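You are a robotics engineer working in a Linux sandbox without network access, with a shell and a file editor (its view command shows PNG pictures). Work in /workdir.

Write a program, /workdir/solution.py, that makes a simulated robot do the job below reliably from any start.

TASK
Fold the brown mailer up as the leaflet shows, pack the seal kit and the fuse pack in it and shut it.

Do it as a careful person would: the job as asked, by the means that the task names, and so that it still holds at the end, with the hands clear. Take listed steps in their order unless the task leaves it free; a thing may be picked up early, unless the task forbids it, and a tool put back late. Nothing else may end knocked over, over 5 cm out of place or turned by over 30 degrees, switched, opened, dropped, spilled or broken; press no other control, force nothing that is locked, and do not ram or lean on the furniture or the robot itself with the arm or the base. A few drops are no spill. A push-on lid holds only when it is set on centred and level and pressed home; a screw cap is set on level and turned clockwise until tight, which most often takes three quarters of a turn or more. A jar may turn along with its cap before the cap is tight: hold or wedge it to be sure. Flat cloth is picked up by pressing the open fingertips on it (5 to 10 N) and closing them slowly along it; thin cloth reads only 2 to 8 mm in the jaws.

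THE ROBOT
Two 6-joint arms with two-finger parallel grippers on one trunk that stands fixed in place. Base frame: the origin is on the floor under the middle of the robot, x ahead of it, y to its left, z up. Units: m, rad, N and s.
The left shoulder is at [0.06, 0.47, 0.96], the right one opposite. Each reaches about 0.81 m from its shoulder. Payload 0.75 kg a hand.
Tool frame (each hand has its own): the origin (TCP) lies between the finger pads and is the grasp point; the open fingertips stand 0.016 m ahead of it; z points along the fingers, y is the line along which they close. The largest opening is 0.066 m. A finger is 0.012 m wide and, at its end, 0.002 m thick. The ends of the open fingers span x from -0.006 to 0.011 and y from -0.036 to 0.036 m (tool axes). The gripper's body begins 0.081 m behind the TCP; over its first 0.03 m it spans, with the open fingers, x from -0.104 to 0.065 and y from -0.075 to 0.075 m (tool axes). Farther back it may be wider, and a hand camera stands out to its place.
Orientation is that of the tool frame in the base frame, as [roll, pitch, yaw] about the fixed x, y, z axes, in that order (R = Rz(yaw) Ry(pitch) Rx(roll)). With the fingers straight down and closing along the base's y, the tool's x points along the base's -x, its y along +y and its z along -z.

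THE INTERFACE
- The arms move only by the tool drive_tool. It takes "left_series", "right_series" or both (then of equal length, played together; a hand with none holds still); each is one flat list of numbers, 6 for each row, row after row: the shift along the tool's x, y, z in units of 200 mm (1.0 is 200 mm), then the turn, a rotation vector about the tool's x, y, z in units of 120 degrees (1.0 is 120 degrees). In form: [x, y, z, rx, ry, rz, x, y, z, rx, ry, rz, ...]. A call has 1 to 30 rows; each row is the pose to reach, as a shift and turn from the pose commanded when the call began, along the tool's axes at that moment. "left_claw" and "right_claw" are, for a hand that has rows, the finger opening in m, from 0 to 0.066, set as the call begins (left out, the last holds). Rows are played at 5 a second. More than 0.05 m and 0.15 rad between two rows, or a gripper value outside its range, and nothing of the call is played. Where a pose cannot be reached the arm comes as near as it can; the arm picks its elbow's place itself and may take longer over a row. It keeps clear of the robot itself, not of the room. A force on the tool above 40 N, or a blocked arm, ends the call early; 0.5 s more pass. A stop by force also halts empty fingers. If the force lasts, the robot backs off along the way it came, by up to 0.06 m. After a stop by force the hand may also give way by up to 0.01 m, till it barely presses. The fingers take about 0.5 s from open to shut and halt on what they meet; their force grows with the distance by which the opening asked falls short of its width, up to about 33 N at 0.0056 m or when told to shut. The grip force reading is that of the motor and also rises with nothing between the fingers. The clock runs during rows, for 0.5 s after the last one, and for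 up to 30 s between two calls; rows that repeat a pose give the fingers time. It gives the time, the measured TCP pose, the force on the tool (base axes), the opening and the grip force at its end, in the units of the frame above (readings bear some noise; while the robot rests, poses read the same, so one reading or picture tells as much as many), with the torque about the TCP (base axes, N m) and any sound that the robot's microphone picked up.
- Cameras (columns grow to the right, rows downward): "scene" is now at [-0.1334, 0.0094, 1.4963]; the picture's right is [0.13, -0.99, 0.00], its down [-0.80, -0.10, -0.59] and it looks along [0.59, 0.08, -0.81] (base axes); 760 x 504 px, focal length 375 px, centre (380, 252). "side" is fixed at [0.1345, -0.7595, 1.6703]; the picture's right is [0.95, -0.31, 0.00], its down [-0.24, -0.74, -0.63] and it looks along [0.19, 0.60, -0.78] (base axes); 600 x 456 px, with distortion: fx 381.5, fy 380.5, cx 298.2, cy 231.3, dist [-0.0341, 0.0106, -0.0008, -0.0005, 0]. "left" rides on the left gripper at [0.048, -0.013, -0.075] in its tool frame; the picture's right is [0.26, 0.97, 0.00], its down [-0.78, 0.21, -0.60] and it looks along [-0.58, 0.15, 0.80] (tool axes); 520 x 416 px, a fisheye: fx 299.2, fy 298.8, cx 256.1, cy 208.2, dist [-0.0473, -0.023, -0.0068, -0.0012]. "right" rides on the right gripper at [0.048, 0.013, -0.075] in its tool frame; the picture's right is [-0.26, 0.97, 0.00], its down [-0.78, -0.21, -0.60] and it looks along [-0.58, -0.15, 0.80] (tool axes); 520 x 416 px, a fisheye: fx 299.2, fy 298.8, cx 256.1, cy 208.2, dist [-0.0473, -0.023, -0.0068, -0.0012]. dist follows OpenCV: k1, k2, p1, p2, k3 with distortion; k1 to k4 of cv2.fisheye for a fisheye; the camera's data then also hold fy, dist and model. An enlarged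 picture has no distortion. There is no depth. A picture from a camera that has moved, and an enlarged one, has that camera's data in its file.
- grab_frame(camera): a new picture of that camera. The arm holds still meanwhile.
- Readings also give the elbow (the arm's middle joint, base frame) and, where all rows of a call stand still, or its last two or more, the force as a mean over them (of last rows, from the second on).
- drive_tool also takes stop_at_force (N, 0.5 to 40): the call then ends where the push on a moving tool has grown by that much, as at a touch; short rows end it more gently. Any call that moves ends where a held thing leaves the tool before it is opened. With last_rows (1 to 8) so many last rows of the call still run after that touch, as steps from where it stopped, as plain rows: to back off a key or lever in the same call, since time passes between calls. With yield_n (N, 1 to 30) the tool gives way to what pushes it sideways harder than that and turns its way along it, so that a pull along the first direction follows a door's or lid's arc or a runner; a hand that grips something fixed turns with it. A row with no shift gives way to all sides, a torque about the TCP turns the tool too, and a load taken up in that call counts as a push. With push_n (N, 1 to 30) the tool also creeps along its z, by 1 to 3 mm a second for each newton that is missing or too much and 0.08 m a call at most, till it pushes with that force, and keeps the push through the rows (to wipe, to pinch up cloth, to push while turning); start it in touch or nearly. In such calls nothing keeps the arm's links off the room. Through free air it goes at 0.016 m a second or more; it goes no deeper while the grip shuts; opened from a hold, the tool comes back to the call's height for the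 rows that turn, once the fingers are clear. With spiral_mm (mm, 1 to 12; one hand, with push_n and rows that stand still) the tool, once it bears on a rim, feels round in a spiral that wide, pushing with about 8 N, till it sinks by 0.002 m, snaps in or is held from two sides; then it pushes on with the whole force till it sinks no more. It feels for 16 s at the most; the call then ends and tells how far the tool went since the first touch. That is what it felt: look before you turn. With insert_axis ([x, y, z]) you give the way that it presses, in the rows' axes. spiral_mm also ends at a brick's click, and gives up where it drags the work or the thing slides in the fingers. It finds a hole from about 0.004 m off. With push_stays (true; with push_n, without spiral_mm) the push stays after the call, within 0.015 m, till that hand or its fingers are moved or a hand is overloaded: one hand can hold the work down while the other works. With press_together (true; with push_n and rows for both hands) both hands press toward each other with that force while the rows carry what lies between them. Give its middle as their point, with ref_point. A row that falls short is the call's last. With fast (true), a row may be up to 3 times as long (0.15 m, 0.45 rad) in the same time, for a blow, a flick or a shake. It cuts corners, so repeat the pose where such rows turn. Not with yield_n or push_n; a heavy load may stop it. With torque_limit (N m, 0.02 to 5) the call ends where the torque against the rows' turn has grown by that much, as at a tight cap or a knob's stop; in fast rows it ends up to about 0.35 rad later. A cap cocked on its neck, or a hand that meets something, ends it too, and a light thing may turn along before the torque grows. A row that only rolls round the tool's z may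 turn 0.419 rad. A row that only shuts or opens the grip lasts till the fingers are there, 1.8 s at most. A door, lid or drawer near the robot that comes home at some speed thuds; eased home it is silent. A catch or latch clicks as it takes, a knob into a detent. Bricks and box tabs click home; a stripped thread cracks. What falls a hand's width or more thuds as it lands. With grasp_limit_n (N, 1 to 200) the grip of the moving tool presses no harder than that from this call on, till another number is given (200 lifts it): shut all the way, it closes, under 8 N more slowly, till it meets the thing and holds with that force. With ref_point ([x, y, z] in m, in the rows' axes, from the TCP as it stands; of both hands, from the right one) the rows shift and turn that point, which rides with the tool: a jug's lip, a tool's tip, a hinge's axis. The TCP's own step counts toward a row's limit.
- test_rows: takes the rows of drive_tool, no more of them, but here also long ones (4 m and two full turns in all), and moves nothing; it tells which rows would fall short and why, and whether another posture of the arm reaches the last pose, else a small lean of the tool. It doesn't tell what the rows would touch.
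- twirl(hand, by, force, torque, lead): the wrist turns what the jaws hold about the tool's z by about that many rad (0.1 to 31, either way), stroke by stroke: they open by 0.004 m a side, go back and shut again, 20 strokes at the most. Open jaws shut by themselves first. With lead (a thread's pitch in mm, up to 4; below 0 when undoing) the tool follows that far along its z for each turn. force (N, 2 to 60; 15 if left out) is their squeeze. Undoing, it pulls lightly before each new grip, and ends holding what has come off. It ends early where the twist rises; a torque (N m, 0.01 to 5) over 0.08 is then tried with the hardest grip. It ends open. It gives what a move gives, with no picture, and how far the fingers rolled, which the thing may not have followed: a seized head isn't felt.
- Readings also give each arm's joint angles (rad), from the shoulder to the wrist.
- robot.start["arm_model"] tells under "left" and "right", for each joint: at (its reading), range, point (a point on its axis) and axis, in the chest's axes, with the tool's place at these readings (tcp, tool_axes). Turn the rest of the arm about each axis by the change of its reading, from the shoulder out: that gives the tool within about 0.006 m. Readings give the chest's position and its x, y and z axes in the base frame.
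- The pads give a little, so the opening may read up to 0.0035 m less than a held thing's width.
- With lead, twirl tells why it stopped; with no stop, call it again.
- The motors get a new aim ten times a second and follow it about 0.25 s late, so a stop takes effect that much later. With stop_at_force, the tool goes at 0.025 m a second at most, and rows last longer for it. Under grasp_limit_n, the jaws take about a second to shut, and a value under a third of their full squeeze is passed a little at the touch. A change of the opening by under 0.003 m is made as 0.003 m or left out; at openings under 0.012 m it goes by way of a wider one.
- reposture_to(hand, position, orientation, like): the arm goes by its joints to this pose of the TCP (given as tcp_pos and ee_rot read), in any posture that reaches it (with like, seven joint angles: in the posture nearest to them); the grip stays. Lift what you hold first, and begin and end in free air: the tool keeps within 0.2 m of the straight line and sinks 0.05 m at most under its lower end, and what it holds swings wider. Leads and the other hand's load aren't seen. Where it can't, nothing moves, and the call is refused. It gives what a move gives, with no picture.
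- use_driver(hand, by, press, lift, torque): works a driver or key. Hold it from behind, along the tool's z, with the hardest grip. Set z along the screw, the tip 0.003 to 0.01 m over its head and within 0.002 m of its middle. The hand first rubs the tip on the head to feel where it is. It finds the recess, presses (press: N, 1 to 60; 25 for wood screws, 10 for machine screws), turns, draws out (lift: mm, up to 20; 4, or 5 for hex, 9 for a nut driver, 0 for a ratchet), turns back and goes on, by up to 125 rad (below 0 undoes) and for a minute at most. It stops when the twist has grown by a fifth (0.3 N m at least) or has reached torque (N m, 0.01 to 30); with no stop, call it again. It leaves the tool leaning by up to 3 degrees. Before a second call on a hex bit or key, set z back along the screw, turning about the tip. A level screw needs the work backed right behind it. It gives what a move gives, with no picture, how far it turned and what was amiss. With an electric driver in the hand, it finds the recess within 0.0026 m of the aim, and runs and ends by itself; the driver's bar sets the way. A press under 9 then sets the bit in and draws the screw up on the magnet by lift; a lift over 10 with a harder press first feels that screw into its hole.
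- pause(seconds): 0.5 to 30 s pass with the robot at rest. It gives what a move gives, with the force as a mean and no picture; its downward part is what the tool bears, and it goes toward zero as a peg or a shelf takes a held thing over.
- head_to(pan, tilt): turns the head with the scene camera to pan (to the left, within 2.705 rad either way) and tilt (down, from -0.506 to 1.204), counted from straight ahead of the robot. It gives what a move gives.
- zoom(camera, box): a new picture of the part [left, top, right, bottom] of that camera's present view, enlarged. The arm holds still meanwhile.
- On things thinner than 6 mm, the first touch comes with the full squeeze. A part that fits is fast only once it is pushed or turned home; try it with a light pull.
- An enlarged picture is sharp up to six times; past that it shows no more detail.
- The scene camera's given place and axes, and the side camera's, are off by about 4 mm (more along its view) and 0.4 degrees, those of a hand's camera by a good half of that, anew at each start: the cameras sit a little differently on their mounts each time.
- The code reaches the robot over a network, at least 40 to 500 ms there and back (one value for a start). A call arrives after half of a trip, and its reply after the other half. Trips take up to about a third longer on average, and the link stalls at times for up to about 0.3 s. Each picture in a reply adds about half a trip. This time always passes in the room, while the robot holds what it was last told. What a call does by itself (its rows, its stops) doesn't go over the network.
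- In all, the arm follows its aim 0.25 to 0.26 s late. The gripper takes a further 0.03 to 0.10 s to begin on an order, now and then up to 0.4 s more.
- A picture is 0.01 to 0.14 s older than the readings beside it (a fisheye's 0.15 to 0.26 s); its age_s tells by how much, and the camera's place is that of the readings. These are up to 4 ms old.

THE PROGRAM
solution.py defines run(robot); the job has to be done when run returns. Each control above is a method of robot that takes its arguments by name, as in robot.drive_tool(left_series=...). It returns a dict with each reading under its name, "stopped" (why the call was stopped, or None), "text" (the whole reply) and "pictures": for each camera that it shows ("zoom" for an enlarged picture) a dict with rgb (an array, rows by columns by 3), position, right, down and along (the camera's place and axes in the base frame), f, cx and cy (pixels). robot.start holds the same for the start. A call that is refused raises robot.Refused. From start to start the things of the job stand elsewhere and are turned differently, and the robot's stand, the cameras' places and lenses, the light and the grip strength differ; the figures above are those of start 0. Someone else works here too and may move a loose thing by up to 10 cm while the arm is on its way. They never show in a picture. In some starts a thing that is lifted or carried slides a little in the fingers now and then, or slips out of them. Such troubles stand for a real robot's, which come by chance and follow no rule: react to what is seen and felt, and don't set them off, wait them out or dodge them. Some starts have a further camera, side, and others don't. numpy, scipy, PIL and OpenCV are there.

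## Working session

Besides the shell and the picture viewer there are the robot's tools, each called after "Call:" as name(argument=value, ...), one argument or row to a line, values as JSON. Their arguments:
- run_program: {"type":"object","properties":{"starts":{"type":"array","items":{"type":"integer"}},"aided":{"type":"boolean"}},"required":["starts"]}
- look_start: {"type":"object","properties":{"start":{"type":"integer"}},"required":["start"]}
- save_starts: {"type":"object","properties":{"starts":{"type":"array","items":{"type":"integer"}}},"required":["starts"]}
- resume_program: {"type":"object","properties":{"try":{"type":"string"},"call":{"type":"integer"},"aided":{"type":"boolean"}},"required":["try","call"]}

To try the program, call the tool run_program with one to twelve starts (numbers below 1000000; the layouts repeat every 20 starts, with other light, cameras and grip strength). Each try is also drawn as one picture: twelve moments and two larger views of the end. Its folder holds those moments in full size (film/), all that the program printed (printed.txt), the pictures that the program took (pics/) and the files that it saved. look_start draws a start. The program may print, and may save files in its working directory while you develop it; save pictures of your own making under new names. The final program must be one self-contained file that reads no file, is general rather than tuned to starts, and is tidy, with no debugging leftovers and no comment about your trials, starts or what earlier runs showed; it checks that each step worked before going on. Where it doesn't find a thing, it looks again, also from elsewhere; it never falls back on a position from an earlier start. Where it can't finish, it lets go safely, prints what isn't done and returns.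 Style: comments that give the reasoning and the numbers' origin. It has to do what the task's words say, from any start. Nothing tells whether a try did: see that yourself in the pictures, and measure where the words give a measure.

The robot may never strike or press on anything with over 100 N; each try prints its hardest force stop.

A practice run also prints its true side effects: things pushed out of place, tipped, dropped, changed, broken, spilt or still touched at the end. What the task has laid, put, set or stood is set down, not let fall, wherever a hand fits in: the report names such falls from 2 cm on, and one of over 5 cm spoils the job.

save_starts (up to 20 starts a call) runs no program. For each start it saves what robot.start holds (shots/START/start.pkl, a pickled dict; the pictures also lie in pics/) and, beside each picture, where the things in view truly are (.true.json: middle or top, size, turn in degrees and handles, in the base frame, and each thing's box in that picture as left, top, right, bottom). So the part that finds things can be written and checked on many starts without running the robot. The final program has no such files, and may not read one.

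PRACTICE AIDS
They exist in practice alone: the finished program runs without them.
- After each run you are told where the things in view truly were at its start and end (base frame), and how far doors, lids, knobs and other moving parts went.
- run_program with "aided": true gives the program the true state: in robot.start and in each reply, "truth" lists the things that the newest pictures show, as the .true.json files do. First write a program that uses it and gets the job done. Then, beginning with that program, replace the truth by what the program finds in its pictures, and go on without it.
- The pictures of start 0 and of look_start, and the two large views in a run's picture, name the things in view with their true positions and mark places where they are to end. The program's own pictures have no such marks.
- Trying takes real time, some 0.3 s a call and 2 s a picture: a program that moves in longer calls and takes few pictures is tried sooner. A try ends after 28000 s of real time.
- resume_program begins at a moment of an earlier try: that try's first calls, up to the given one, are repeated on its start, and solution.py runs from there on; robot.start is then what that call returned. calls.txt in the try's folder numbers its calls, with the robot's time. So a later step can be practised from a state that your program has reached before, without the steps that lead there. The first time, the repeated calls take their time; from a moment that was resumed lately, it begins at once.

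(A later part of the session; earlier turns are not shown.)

```bash
cd /workdir && cat src/c_mailer.py src/f_job.py
```

```text
# ---------------------------------------------------------------------------------------------
# The mailer
# ---------------------------------------------------------------------------------------------
# Its frame: u from the middle of the floor toward the lid, v to the left, w up from the table.
# The panels were measured on rectified pictures of the flat blank. Each has its parent, the way
# it points when flat, its crease's distance from the middle, and its outline, whose last side is
# the crease. A fold angle is 0 when flat and 90 in the finished box.
THICK = 2.8
WALL, END, SIDE_WALL, HEIGHT, LID, WING = 59.0, 95.0, 98.2, 63.0, 114.5, 87.0
EAR_OUTLINE = [(62, 95), (62, 146), (66, 150), (104, 150), (117.5, 125), (120, 95)]
WING_OUTLINE = [(123.5, 87), (125, 96), (130, 106), (138, 115), (148, 124), (160, 133), (173, 140.5),
                (211, 140.5), (229.5, 87)]
TUCK_HALF = [(236.5, 81.5), (270.5, 81.5), (279, 80), (286, 75), (291, 68), (292.5, 59.5)]


def blank_panels():
    def band(u0, u1, v):
        return [(u0, v), (u1, v), (u1, -v), (u0, -v)]

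    panels = {'floor': (None, X, 0, band(-WALL, WALL, SIDE_WALL)),
              'front': ('floor', -X, WALL, band(-WALL, -122, END)),
              'back': ('floor', X, WALL, band(WALL, 122, END)),
              'lid': ('back', X, 122, band(122, 236.5, WING)),
              'tuck': ('lid', X, 236.5, TUCK_HALF + [(u, -v) for u, v in TUCK_HALF[::-1]])}
    for side, s in SIDE.items():
        for name, parent, outline in (
                ('front ear', 'front', [(-u, v) for u, v in EAR_OUTLINE]),
                ('back ear', 'back', EAR_OUTLINE),
                ('wing', 'lid', WING_OUTLINE),
                ('outer', 'floor', np.fliplr(band(SIDE_WALL, 161.3, 60.5))),
                ('top', side + ' outer', np.fliplr(band(161.3, 168.1, 56.5))),
                ('inner', side + ' top', [(56, 168.1), (53.5, 229), (-53.5, 229), (-56, 168.1)])):
            panels[side + ' ' + name] = (parent, s * Y, outline[0][1], np.array(outline) * [1, s])
    return {name: (parent, way, crease, np.array(outline, float))
            for name, (parent, way, crease, outline) in panels.items()}


PANELS = blank_panels()


def spring(name, angle):
    """The moment (N mm) with which a fresh crease resists; about 45 % of a fold is elastic."""
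    outline = PANELS[name][3]
    return np.linalg.norm(outline[0] - outline[-1]) * np.radians(0.45 * angle + 7)


def placements(state):
    """For each panel, the rotation and shift that take its flat (u, v, w) to the base frame."""
    placed = {'floor': (rot(Z, state['yaw']), np.array([state['x'], state['y'], TABLE]))}
    for name, (parent, way, crease, _) in PANELS.items():
        if parent:
            R, t = placed[parent]
            fold, pivot = rot((way[1], -way[0], 0), state[name]), way * crease + Z * THICK / 2
            placed[name] = R @ fold, t + R @ (pivot - fold @ pivot)
    return placed


# ---------------------------------------------------------------------------------------------
# The job
# ---------------------------------------------------------------------------------------------
# Hand poses are written for the left hand in the mailer's frame and mirrored for the right.
# In DOWN the jaws close along v and the gripper's bulky side faces the lid; in TURNED it faces
# the robot.
TURNED = rot(Z, 180) @ DOWN
SLANT = rot(Z, 50) @ DOWN
ACROSS = rot(Z, 90) @ DOWN
ASKEW = rot(Z, -150) @ DOWN
WAY = {'back': 1, 'front': -1}
FACING = {'back': TURNED, 'front': DOWN}
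HOLD = 17
# Where the mailer is folded: both arms reach all round it, clear of the deck and the leaflet.
FIRST_PLACE = {'x': 298.0, 'y': 0.0, 'yaw': 0.0}
WORK_PLACE = {'x': 410.0, 'y': 0.0, 'yaw': 0.0}


def outward(angle, A=TURNED):
    """The attitude A with the hand's body leaning out to its own side."""
    return rot(X, -angle) @ A


def nearward(angle, A=DOWN):
    """The attitude A with the hand's body leaning toward the robot."""
    return rot(Y, -angle) @ A


class Job:
    def __init__(self, robot):
        self.robot = robot
        self.arms = Arms(robot)
        self.state = {}

    def at(self, hand, point, A, shift=0, force=(0, 0, 0), state=None):
        """A waypoint; the middle between the fingertips is shifted from the point along the jaws."""
        state, mirror = state or self.state, np.diag([1, SIDE[hand], 1])
        F = rot(Z, state['yaw']) @ mirror
        return F @ (point + A[:, 1] * shift) + [state['x'], state['y'], TABLE], F @ A @ mirror, F @ force

    def tip(self, hand, shift=0):
        """Where the point of such a waypoint has got to."""
        p, R = self.arms[hand].pose()
        p = p - R[:, 1] * shift * SIDE[hand] - [self.state['x'], self.state['y'], TABLE]
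        return p @ rot(Z, self.state['yaw']) * [1, SIDE[hand], 1]

    def go(self, hand, *path, claw=None, **options):
        """Move one hand. If the other one holds the mailer down, it braces against the push."""
        paths, holder = {hand: path}, self.arms[OTHER[hand]]
        if holder.force[2] <= -HOLD:
            paths[holder.hand] = [(*holder.aim(), (*way, 0 * Z)[2] * [-0.7, -0.7, 0] - HOLD * Z) for way in path]
        self.arms.move(paths, claws=None if claw is None else {hand: claw}, **options)

    def within_reach(self, hand, p, R):
        """R, leant toward the shoulder as far as is needed to reach p with the elbow well bent."""
        across = unit(np.cross(p - shoulder(hand), Z))
        for lean in range(0, 60, 2):
            leant = rot(across, lean) @ R
            if np.linalg.norm(p - HAND * leant[:, 2] - shoulder(hand)) < 575:
                break
        return leant

    def hold_down(self, hand, u, v, A):
        """Press the floor on the table with the shut fingertips."""
        p, R, _ = self.at(hand, (u, v, THICK + 2), A)
        R = self.within_reach(hand, p, R)
        self.go(hand, (p + 80 * Z, R), (p + 6 * Z, R), swing=[0], claw=0, speed=180)
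        self.go(hand, (p + Z, R), (p, R, -HOLD * Z), speed=12)

    def withdraw(self, hand, back=0, up=0):
        """Draw back along the fingers, then go up."""
        p, R = self.arms[hand].aim()
        p = p - back * R[:, 2]
        return [(p + min(up, 3) * Z, R), (p + up * Z, R)]

    def park(self, hand, back=0, up=0):
        way = self.withdraw(hand, back, up)
        self.go(hand, *way, (np.array([380, 290 * SIDE[hand], TABLE + 130]), way[-1][1]), speed=200)

    def pry(self, hand, A, finger, hinge, way, radius, angle, dwell=0):
        """Lift a flat flap by friction: push on its edge toward its crease and rise along its arc."""
        hinge, shift = np.array(hinge, float), -finger * OPEN / 2
        edge = hinge + way * radius

        def to(point, inward=0, down=0):
            return self.at(hand, point, A, shift, -inward * way - down * Z)

        self.go(hand, to(edge + 7 * way + 70 * Z), to(edge + 7 * way + 5 * Z), swing=[0], claw=OPEN, speed=180)
        self.go(hand, to(edge + 6 * way - Z, 0, 5), speed=12)
        edge[2] = self.tip(hand, shift)[2]
        self.go(hand, to(edge + 6 * way, 0, 1), to(edge, 1, 1), to(edge, 4, 1), to(edge, 8, 1), to(edge, 8, 4), speed=10)
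        edge = self.tip(hand, shift)
        self.go(hand, *[to(edge + z * Z, 8) for z in (0, 0.3, 0.6, 1, 2)],
                *[to(edge + radius * (way * (cos(a) - 1) + Z * sin(a)), 8 * cos(a)) for a in steps(0, angle, 230 / radius)[1:]], speed=21, dwell=dwell)
        reached = self.tip(hand, shift)
        self.tell('  z0 %.1f dz %.1f short %.1f' % (edge[2], reached[2] - edge[2], radius - np.hypot((reached - edge) @ way + radius, reached[2] - edge[2])))
        self.go(hand, to(edge + 15 * way + radius * sin(angle) * Z), speed=45)

    def slide_blank(self):
        """Clamp the flat blank between two fingertips at the ends of its back ears, and slide it."""
        def clamp(state, gap, height, squeeze=0, load=0):
            way = {}
            for hand in SIDE:
                point = (78, 150 + gap, height)
                p, _, force = self.at(hand, point, DOWN, force=(0, -squeeze, -load), state=state)
                R = self.at(hand, point, outward(8, DOWN), state=dict(state, yaw=state['yaw'] / 2))[1]
                R = self.within_reach(hand, p - SIDE[hand] * R[:, 1] * OPEN / 2, R)
                way[hand] = p - SIDE[hand] * R[:, 1] * OPEN / 2, R, force
            return way

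        def both(*ways, **options):
            self.arms.move({hand: [way[hand] for way in ways] for hand in SIDE}, **options)

        path = [{k: self.state[k] + t * (FIRST_PLACE[k] - self.state[k]) for k in FIRST_PLACE} for t in steps(0, 1, 0.34)]
        both(clamp(path[0], 10, 80), clamp(path[0], 10, 7), swing=[0], claws={hand: OPEN for hand in SIDE}, speed=180)
        both(clamp(path[0], 8, 0, 0, 1), clamp(path[0], 0, 0, 3, 1), clamp(path[0], 0, 0, 7, 1), speed=12)
        both(*[clamp(here, -0.5, 7, 7) for here in path], speed=44)
        both(clamp(FIRST_PLACE, 0, 5, 3), clamp(FIRST_PLACE, 10, 5), clamp(FIRST_PLACE, 12, 50), speed=60)

    def on_ear(self, hand, wall, angle, width=THICK, push=0, out=25, state=None, down=0):
        """Jaws round an ear, one fingertip behind the card, with its wall at an angle."""
        way = WAY[wall]
        tilt = np.interp(angle, [14, 30, 105, 148, 175], [42, 30, -14, -28, -44])
        rise = np.interp(angle, [14, 50, 75, 105, 148, 175], [8, 36, 38, 36, 28, 22])
        fold = rot(Y, -way * angle)
        A = fold @ rot(Z, -way * rise) @ outward(90 - tilt, FACING[wall])
        point = fold @ [way * 45, END + out * cos(tilt), out * sin(tilt) - THICK / 2]
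        return self.at(hand, point + [way * WALL, 0, THICK / 2], A, way * width / 2, fold[:, 2] * push - down * Z, state)

    def slide(self):
        self.slide_blank()
        self.look('slid')

    def take_ear(self, hand, wall):
        way = WAY[wall]
        self.pry(hand, outward(10, FACING[wall]), -way, (way * 80, END, 0), Y, 55, 35)
        self.look('pried')

        def ramp(u, v, w):
            return self.at(hand, (way * u, v, w), outward(48, FACING[wall]), way * 20)

        self.go(hand, ramp(94, 175, 30), ramp(94, 160, 4), claw=40, swing=[0])
        self.go(hand, ramp(94, 140, 4), ramp(98, 124, 12), self.on_ear(hand, wall, 0, 40), speed=35)
        self.go(hand, self.on_ear(hand, wall, 0, 14), claw=14)
        self.go(hand, self.on_ear(hand, wall, 0))
        self.look('under')
        self.arms.grip(hand, 0)

    def overfold(self, hand, wall):
        self.go(hand, *[self.on_ear(hand, wall, a, push=spring(wall, a) / 38) for a in steps(14, 130, 12)], speed=60)
        self.tell('past')
        self.go(hand, self.on_ear(hand, wall, 140, push=8), self.on_ear(hand, wall, 152, push=11), speed=30)
        self.tell('pushed')
        self.arms.insist(hand, 17)
        self.tell('insisted')
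        self.arms.wait(12)
        self.look('over')
        self.go(hand, *[self.on_ear(hand, wall, a, push=(a - 84) / 12) for a in steps(140, 84, 15)], speed=60)
        self.arms.grip(hand, 20)
        self.go(hand, self.on_ear(hand, wall, 84, out=85))

    def raise_back(self, hand='left'):
        holder = OTHER[hand]
        self.go(holder, self.at(holder, (40, 170, 120), outward(10)), swing=[0], speed=200)
        self.hold_down(holder, -44, -35, outward(8))
        self.take_ear(hand, 'back')
        self.overfold(hand, 'back')
        self.look('back')

    def tow(self, hand='right'):
        A = nearward(20, TURNED)
        self.go(hand, *self.withdraw(hand, up=20), self.at(hand, (35, 0, 30), TURNED), self.at(hand, (46, 0, 14), A), claw=OPEN)
        self.go(hand, self.at(hand, (52, 0, 12), A), self.at(hand, (52, 0, 12), A, state=WORK_PLACE), speed=60)
        self.go(hand, *self.withdraw(hand, back=30))
        self.look('towed')

    def raise_front(self, hand='left'):
        holder = OTHER[hand]
        self.go(holder, self.at(holder, (-40, 220, 110), nearward(10)), self.at(holder, (0, 170, 100), outward(20)), swing=[0, 1], speed=200)
        self.hold_down(holder, 27, -25, nearward(8, outward(20)))
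        self.go(hand, self.at(hand, (0, 230, 100), outward(10, rot(Z, -60) @ DOWN)), swing=[0], speed=200)
        self.take_ear(hand, 'front')
        self.overfold(hand, 'front')
        self.look('front')

    def fold_ears(self, hand='left', last=128, dwell=5):
        """Push each ear round from outside with the shut fingertips."""
        A = outward(54, rot(Z, 20) @ DOWN)
        self.go(hand, self.at(hand, (0, 290, 130), DOWN), swing=[0], speed=200)
        for wall, way in (('back', 1), ('front', -1)):
            ear, tilt = '%s %s ear' % (hand, wall), rot(Y, way * (90 - self.state[wall]))

            def behind(angle, r=30, push=0):
                along, normal = tilt @ [-way * sin(angle), cos(angle), 0], tilt @ [-way * cos(angle), -sin(angle), 0]
                point = [way * WALL, END, 0] + tilt @ Z * 28 + r * along - np.interp(angle, [0, 90], [8, 3]) * normal
                return self.at(hand, point, rot(Z, way * np.interp(angle, [110, 160], [0, 14])) @ A, force=normal * push)

            first = min(self.state[ear], 0) - 15
            self.go(hand, self.at(hand, (0, 200, 60), A), self.at(hand, (way * 90, 170, 32), A), swing=[0], claw=0, speed=180)
            self.go(hand, behind(first, 66), behind(first, 38), *[behind(a, 30, spring(ear, max(a, 0)) / 30) for a in steps(first, last, 15)[1:]], speed=50, dwell=dwell)
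            self.look('ear')
            self.go(hand, behind(90, 30, 0.5), behind(70, 45), behind(50, 75))
            self.look('left')

    def hold1(self):
        self.hold_down('right', 0, 40, nearward(4, outward(25, ASKEW)))

    def lift_side(self, hand='left'):
        self.pry(hand, outward(10, DOWN), 1, (0, 164, 0), Y, 65, 48, dwell=5)
        self.look('pried')

        def to(v, z, lean, shift):
            return self.at(hand, (0, v, z), nearward(max(0, 16 - lean / 2), outward(lean, DOWN)), -shift)

        self.go(hand, to(245, 25, 48, 20), to(238, 4, 48, 20), claw=40, swing=[0])
        self.go(hand, to(210, 4, 48, 20), to(195, 20, 48, 20), speed=40)
        self.look('under')
        self.go(hand, *[to(SIDE_WALL + r * cos(a), r * sin(a), lean, 20)
                        for a, r, lean in ((25, 88, 45), (45, 75, 32), (65, 62, 20), (80, 56, 12), (90, 56, 8))], speed=80, dwell=10)
        self.look('up')
        self.go(hand, to(125, 55, 15, 20), to(160, 110, 25, 20), to(200, 120, 25, 20), to(250, 90, 25, 20))
        self.look('free')

    def over_side(self, hand, v, z, lean, shift, push=0, down=0):
        return self.at(hand, (-8, v, z), nearward(11, outward(lean, DOWN)), -shift, (0, -push, -down))

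    def sweep(self, hand='left'):
        def to(*a):
            return self.over_side(hand, *a)

        self.go(hand, to(205, 50, 30, -33), claw=OPEN)
        self.go(hand, to(150, 55, 30, -33), to(120, 75, 30, -33, 1), to(100, 84, 25, -33, 1.5), speed=70)
        self.look('upright')
        self.go(hand, to(80, 86, 22, -33, 1.5), to(62, 78, 20, -33, 1.5, 1), to(52, 68, 18, -33, 1, 1), speed=50)
        self.look('over')
        self.go(hand, to(56, 64, 18, -25, 0, 1), claw=50, speed=40)
        self.look('held')

    def square(self, hand='right'):
        for wall, v, lean in (('front', 80, 15), ('back', 117, 48)):
            way, ear = WAY[wall], self.state['%s %s ear' % (hand, wall)] * (v > END)

            def to(angle, back=0, pull=0, down=0):
                tilt = rot(Y, way * (90 - angle)) @ rot(Z, way * ear)
                A = rot(Y, -way * (5 + (90 - angle) / 4)) @ tilt @ outward(lean, rot(Z, -90) @ DOWN)
                return self.at(hand, [way * WALL, END, THICK / 2] + tilt @ [0, v - END, 44] - back * A[:, 2], A, force=(-way * pull, 0, -down))

            now = self.state[wall]
            if wall == 'front':
                self.go(hand, *self.withdraw(hand, up=30), self.at(hand, (0, 110, 90), outward(15, ASKEW)))
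            self.go(hand, to(now, 50), to(now), swing=[0], claw=30, speed=150)
            self.arms.grip(hand, 0)
            self.go(hand, to(now, 0, 0, 12), to(86, 0, 1.5, 12), speed=25, dwell=2)
            self.look('pulled')
            if wall == 'front':
                self.go(hand, to(88, 0, 1))
                self.arms.grip(hand, 30)
                self.go(hand, to(88, 45))
                self.look('let')

    def roll_in(self, hand='left'):
        def to(*a):
            return self.over_side(hand, *a)

        helper = OTHER[hand]
        self.go(hand, to(52, 58, 12, -25, 0, 1), to(52, 38, 0, -25, 0, 2), to(56, 30, 0, -25, 0, 2), speed=30)
        self.look('down')
        self.go(helper, self.arms[helper].aim())
        if self.arms[helper].width > 1:
            self.arms.grip(helper, 30)
        self.go(helper, *self.withdraw(helper, back=60, up=60))
        self.arms.grip(hand, 0, grasp_limit_n=30)
        self.look('pinched')
        self.arms.grip(hand, 30, grasp_limit_n=200)
        self.go(hand, *self.withdraw(hand, up=55))
        self.look('up')

        def top(z, push=0):
            return self.at(hand, (-5, 94, z), nearward(4, outward(8, rot(Z, -90) @ DOWN)), force=-push * Z)

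        self.go(hand, top(90), top(73), swing=[0], claw=0)
        self.go(hand, top(67, 4), top(67, 12), speed=15, dwell=2)
        self.go(hand, top(70), top(110))
        self.look('locked')

    def side2(self, hand='right'):
        self.hold_down(OTHER[hand], -5, 35, nearward(4, outward(14, ASKEW)))
        self.fold_ears(hand, 158, 25)
        self.lift_side(hand)
        self.sweep(hand)
        self.go(OTHER[hand], *self.withdraw(OTHER[hand], up=20), self.at(OTHER[hand], (0, 70, 85), outward(14, ASKEW)), self.at(OTHER[hand], (0, 160, 90), outward(14, ASKEW)))
        self.roll_in(hand)
```

```bash
cd /workdir && cat over.py real.py loc.py setst.py
```

```text
# ---- dev overlay: truth instead of vision
LONG={'front':'front wall','back':'back wall','lid':'lid','tuck':'tuck flap'}
for s_ in SIDE:
    for a_,b_ in(('front ear',)*2,('back ear',)*2,('wing','lid wing'),('outer','outer wall'),('top','wall top'),('inner','inner wall')): LONG[s_+' '+a_]=s_+' '+b_
TR={}; LAST={}
def remember(r):
    TR.update({t['name'].replace('brown mailer ',''):t for t in r.get('truth',[])}); LAST['n']=LAST.get('n',-1)+1; LAST['t']=r.get('time',LAST.get('t'))
    if r.get('stopped'): print('STOP',LAST['n'],r['stopped'][:90])
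    for k in r:
        if 'reach' in k or 'body' in k or 'sound' in k or 'heard' in k: print('  >',LAST['n'],k,str(r[k])[:100])
    return r
class Spy:
    def __init__(s,robot): s.r=robot; s.start=remember(robot.start); s.Refused=robot.Refused
    def __getattr__(s,n): return lambda **k:remember(getattr(s.r,n)(**k))
def true_state():
    m=TR['brown mailer']; psi=m['yaw']+90
    if 'left outer wall' in TR and 'right outer wall' in TR:
        d=np.array(TR['left outer wall']['pivot'])-TR['right outer wall']['pivot']; psi+=np.clip(np.degrees(np.arctan2(-d[0],d[1]))-psi,-.5,.5)
    return dict(x=m['centre'][0]*1000,y=m['centre'][1]*1000,yaw=psi,**{n:TR.get(l,{}).get('now',0.) for n,l in LONG.items()})
def brief(st): return '%.0f %.0f %.1f | '%(st['x'],st['y'],st['yaw'])+' '.join('%s=%.0f'%(''.join(w[0] for w in n.split()) if ' ' in n else n,st[n]) for n in LONG if abs(st[n]-LAST.get('st',{}).get(n,0))>1.5)
def tell(s,tag):
    st=true_state(); print(LAST['n'],'%.0fs'%LAST['t'],tag,brief(st),'tilt %s'%TR['brown mailer']['tilt'] if TR['brown mailer']['tilt'] else '','w',*[round(s.arms[h].width) for h in SIDE],'e',*[round(np.linalg.norm(s.arms[h].pose()[0]-s.arms[h].aim()[0])) for h in SIDE])
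    LAST['st']={n:st[n] if abs(st[n]-LAST.get('st',{}).get(n,0))>1.5 else LAST.get('st',{}).get(n,0) for n in LONG}
def look(s,tag=''):
    tell(s,tag); s.state=true_state()
Job.look=look; Job.tell=tell

def trace(j,shift=-33):
    go=j.go
    def go2(hand,*a,**k):
        go(hand,*a,**k); e=j.arms[hand].pose()[0]-j.arms[hand].aim()[0]; print('   ',LAST['n'],hand,j.tip(hand,shift).round(1),'e',e.round(1),brief(true_state()))
    j.go=go2
Job.trace=trace
np.set_printoptions(suppress=True)

LOG=[]; note0=Arms.note
def note(s,reply):
    note0(s,reply); LOG.extend(np.r_[LAST['n'],SIDE[h],a.goal,a.sense,a.force,a.command,a.reading] for h,a in s.arm.items()); return reply
Arms.note=note
"""real.py steps... : build solution.py for an aided run"""
import sys,glob
src=''.join(open(f).read() for f in sorted(glob.glob('src/*.py')))+open('over.py').read()
stay=[a[5:].split(':') for a in sys.argv if a.startswith('stay=')]; sys.argv=[a for a in sys.argv if not a.startswith('stay=')]
if stay:
    import numpy as np
    L=np.load(glob.glob(f'runs/{stay[0][0]}*/**/log.npy',recursive=True)[0]); src+='\nSTAY=%r\n'%L[L[:,0]==int(stay[0][1])].tolist()
    print('resume at call',len(open(glob.glob(f'runs/{stay[0][0]}*/calls.txt')[0]).readlines())-int(L[-1,0])+int(stay[0][1]),'(less trailing pictures)')
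else: src+='\nSTAY=[]\n'
src+='''
KNOWN={343:([-3.3,-17.6,26.1,-28.9,-57.5,6.6],[0.7,0.1,-3.7,0.1,3.1,2.8]),329:([15.1,5.6,-6.4,-35.5,23.4,3.8],[-13.6,-8.2,4.9,46.5,5.3,-27])}
def run(robot):
    j=Job(Spy(robot)); j.look('begin')
    for h,o in zip(SIDE,KNOWN[343]): j.arms[h].offset=np.array(o)/1000
    j.arms['left'].offset[1]+=0.003
    j.robot.head_to(pan=0.,tilt=0.95)
    for h,r in zip(SIDE,np.array(STAY)): a=j.arms[h]; a.goal,a.sense,a.force,a.command=r[2:8],r[8:14],r[14:17],r[17:23]
    for h in SIDE if not STAY else ():
        p,R=j.arms[h].pose()
        if p[2]<830 and abs(p[1])<150:
            j.arms.grip(h,max(j.arms[h].width+12,20)); j.go(h,(p+(850-p[2])*Z,R))
        j.arms.reposture(h,np.array([380,300.*SIDE[h],920]),rot(Z,-150*SIDE[h])@DOWN)
    def pic(): j.robot.zoom(camera='scene',box=[265,145,495,297])
    def side(): j.robot.zoom(camera='side',box=[190,100,400,260])
    def shoot(*tags):
        def look2(tag=''):
            look(j,tag)
            if tag in tags: pic()
        j.look=look2
    try:
'''+''.join('        %s\n'%a for x in sys.argv[1:] for a in (open(x).read().splitlines() if x.endswith('.py') else [x]))+'''    except Failed as e: print('FAILED',e)
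    finally: LOG.append(np.r_[LAST['n'],np.zeros(28)]); np.save('log.npy',np.array(LOG))
'''
open('solution.py','w').write(src)
"""loc.py start from_snapshot steps... [-v az,el,span,first,last,n,z] [k=v]"""
import sys,glob,pickle,time,traceback
from sim import Sim
import os; os.system('rm -f tmp/a.png'); A=sys.argv[1:]; st=int(A[0]); P={a.split('=')[0]:float(a.split('=')[1]) for a in A if '=' in a}; view=A[A.index('-v')+1] if '-v' in A else None
G={}; exec(''.join(open(f).read() for f in sorted(glob.glob('src/*.py')))+open('over.py').read(),G)
s=Sim(st,**P); s.view=view
if P.get('clear',1) and A[1]=='-':
    for n,y in(('seal kit',.4),('fuse pack',-.4)): s.d.joint(n).qpos[:2]=.5,y*1.15
if A[1]!='-': s.load(pickle.load(open(f'tmp/snap_{st}_{A[1]}.pkl','rb')))
s.n=0; j=G['Job'](G['Spy'](s)); j.look('begin'); t=time.time()
for h in j.arms.arm: j.arms[h].command=s.qc[h]
try:
    for a in A[2:]:
        if a=='-v': break
        if '=' in a: continue
        f,*args=a.split(':'); getattr(j,f)(*args)
        if not set(P)-{'trace','near'}: pickle.dump(s.save(),open(f'tmp/snap_{st}_{a}.pkl','wb'))
except Exception: print(traceback.format_exc()[-300:])
print('real %.0fs'%(time.time()-t))
if view:
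    v=[float(x) for x in view.split(',')]; s.sheet('tmp/a.png',v[0],v[1],(0,v[7] if len(v)>7 else 0,v[6] if len(v)>6 else 70),v[2],int(v[5]) if len(v)>5 else 12,calls=v[3:5] or None)
"""setst.py name x y yaw k=v ... : make a local snapshot with these rest angles"""
import sys,pickle
from sim import *
s=Sim(6); d=s.d; A=sys.argv
d.joint('floor').qpos[:]=[float(A[2])/1000,float(A[3])/1000,.74,cos(float(A[4])/2),0,0,sin(float(A[4])/2)]
short={(''.join(w[0] for w in n.split()) if ' ' in n else n):n for n in LONG}
for a in A[5:]:
    k,v=a.split('='); v=[float(x) for x in v.split('/')]; j=s.m.joint(short[k]); d.qpos[j.qposadr]=np.radians(v[0]); s.m.qpos_spring[j.qposadr]=np.radians(v[-1])
for n,y in(('seal kit',.4),('fuse pack',-.4)): d.joint(n).qpos[:2]=.5,y*1.15
for i,h in enumerate(SIDE): s.qc[h]=solve(h,np.array([380,300.*SIDE[h],920]),rot(Z,-150*SIDE[h])@DOWN); d.qpos[s.ix[h]]=s.qc[h]; d.ctrl[6*i:6*i+6]=s.target(h)
mujoco.mj_forward(s.m,d); s.run(0.04); s.run(2); print({k:round(v) for k,v in s.state().items() if abs(v)>1}); pickle.dump(s.save(),open(f'tmp/snap_6_{A[1]}.pkl','wb'))
```

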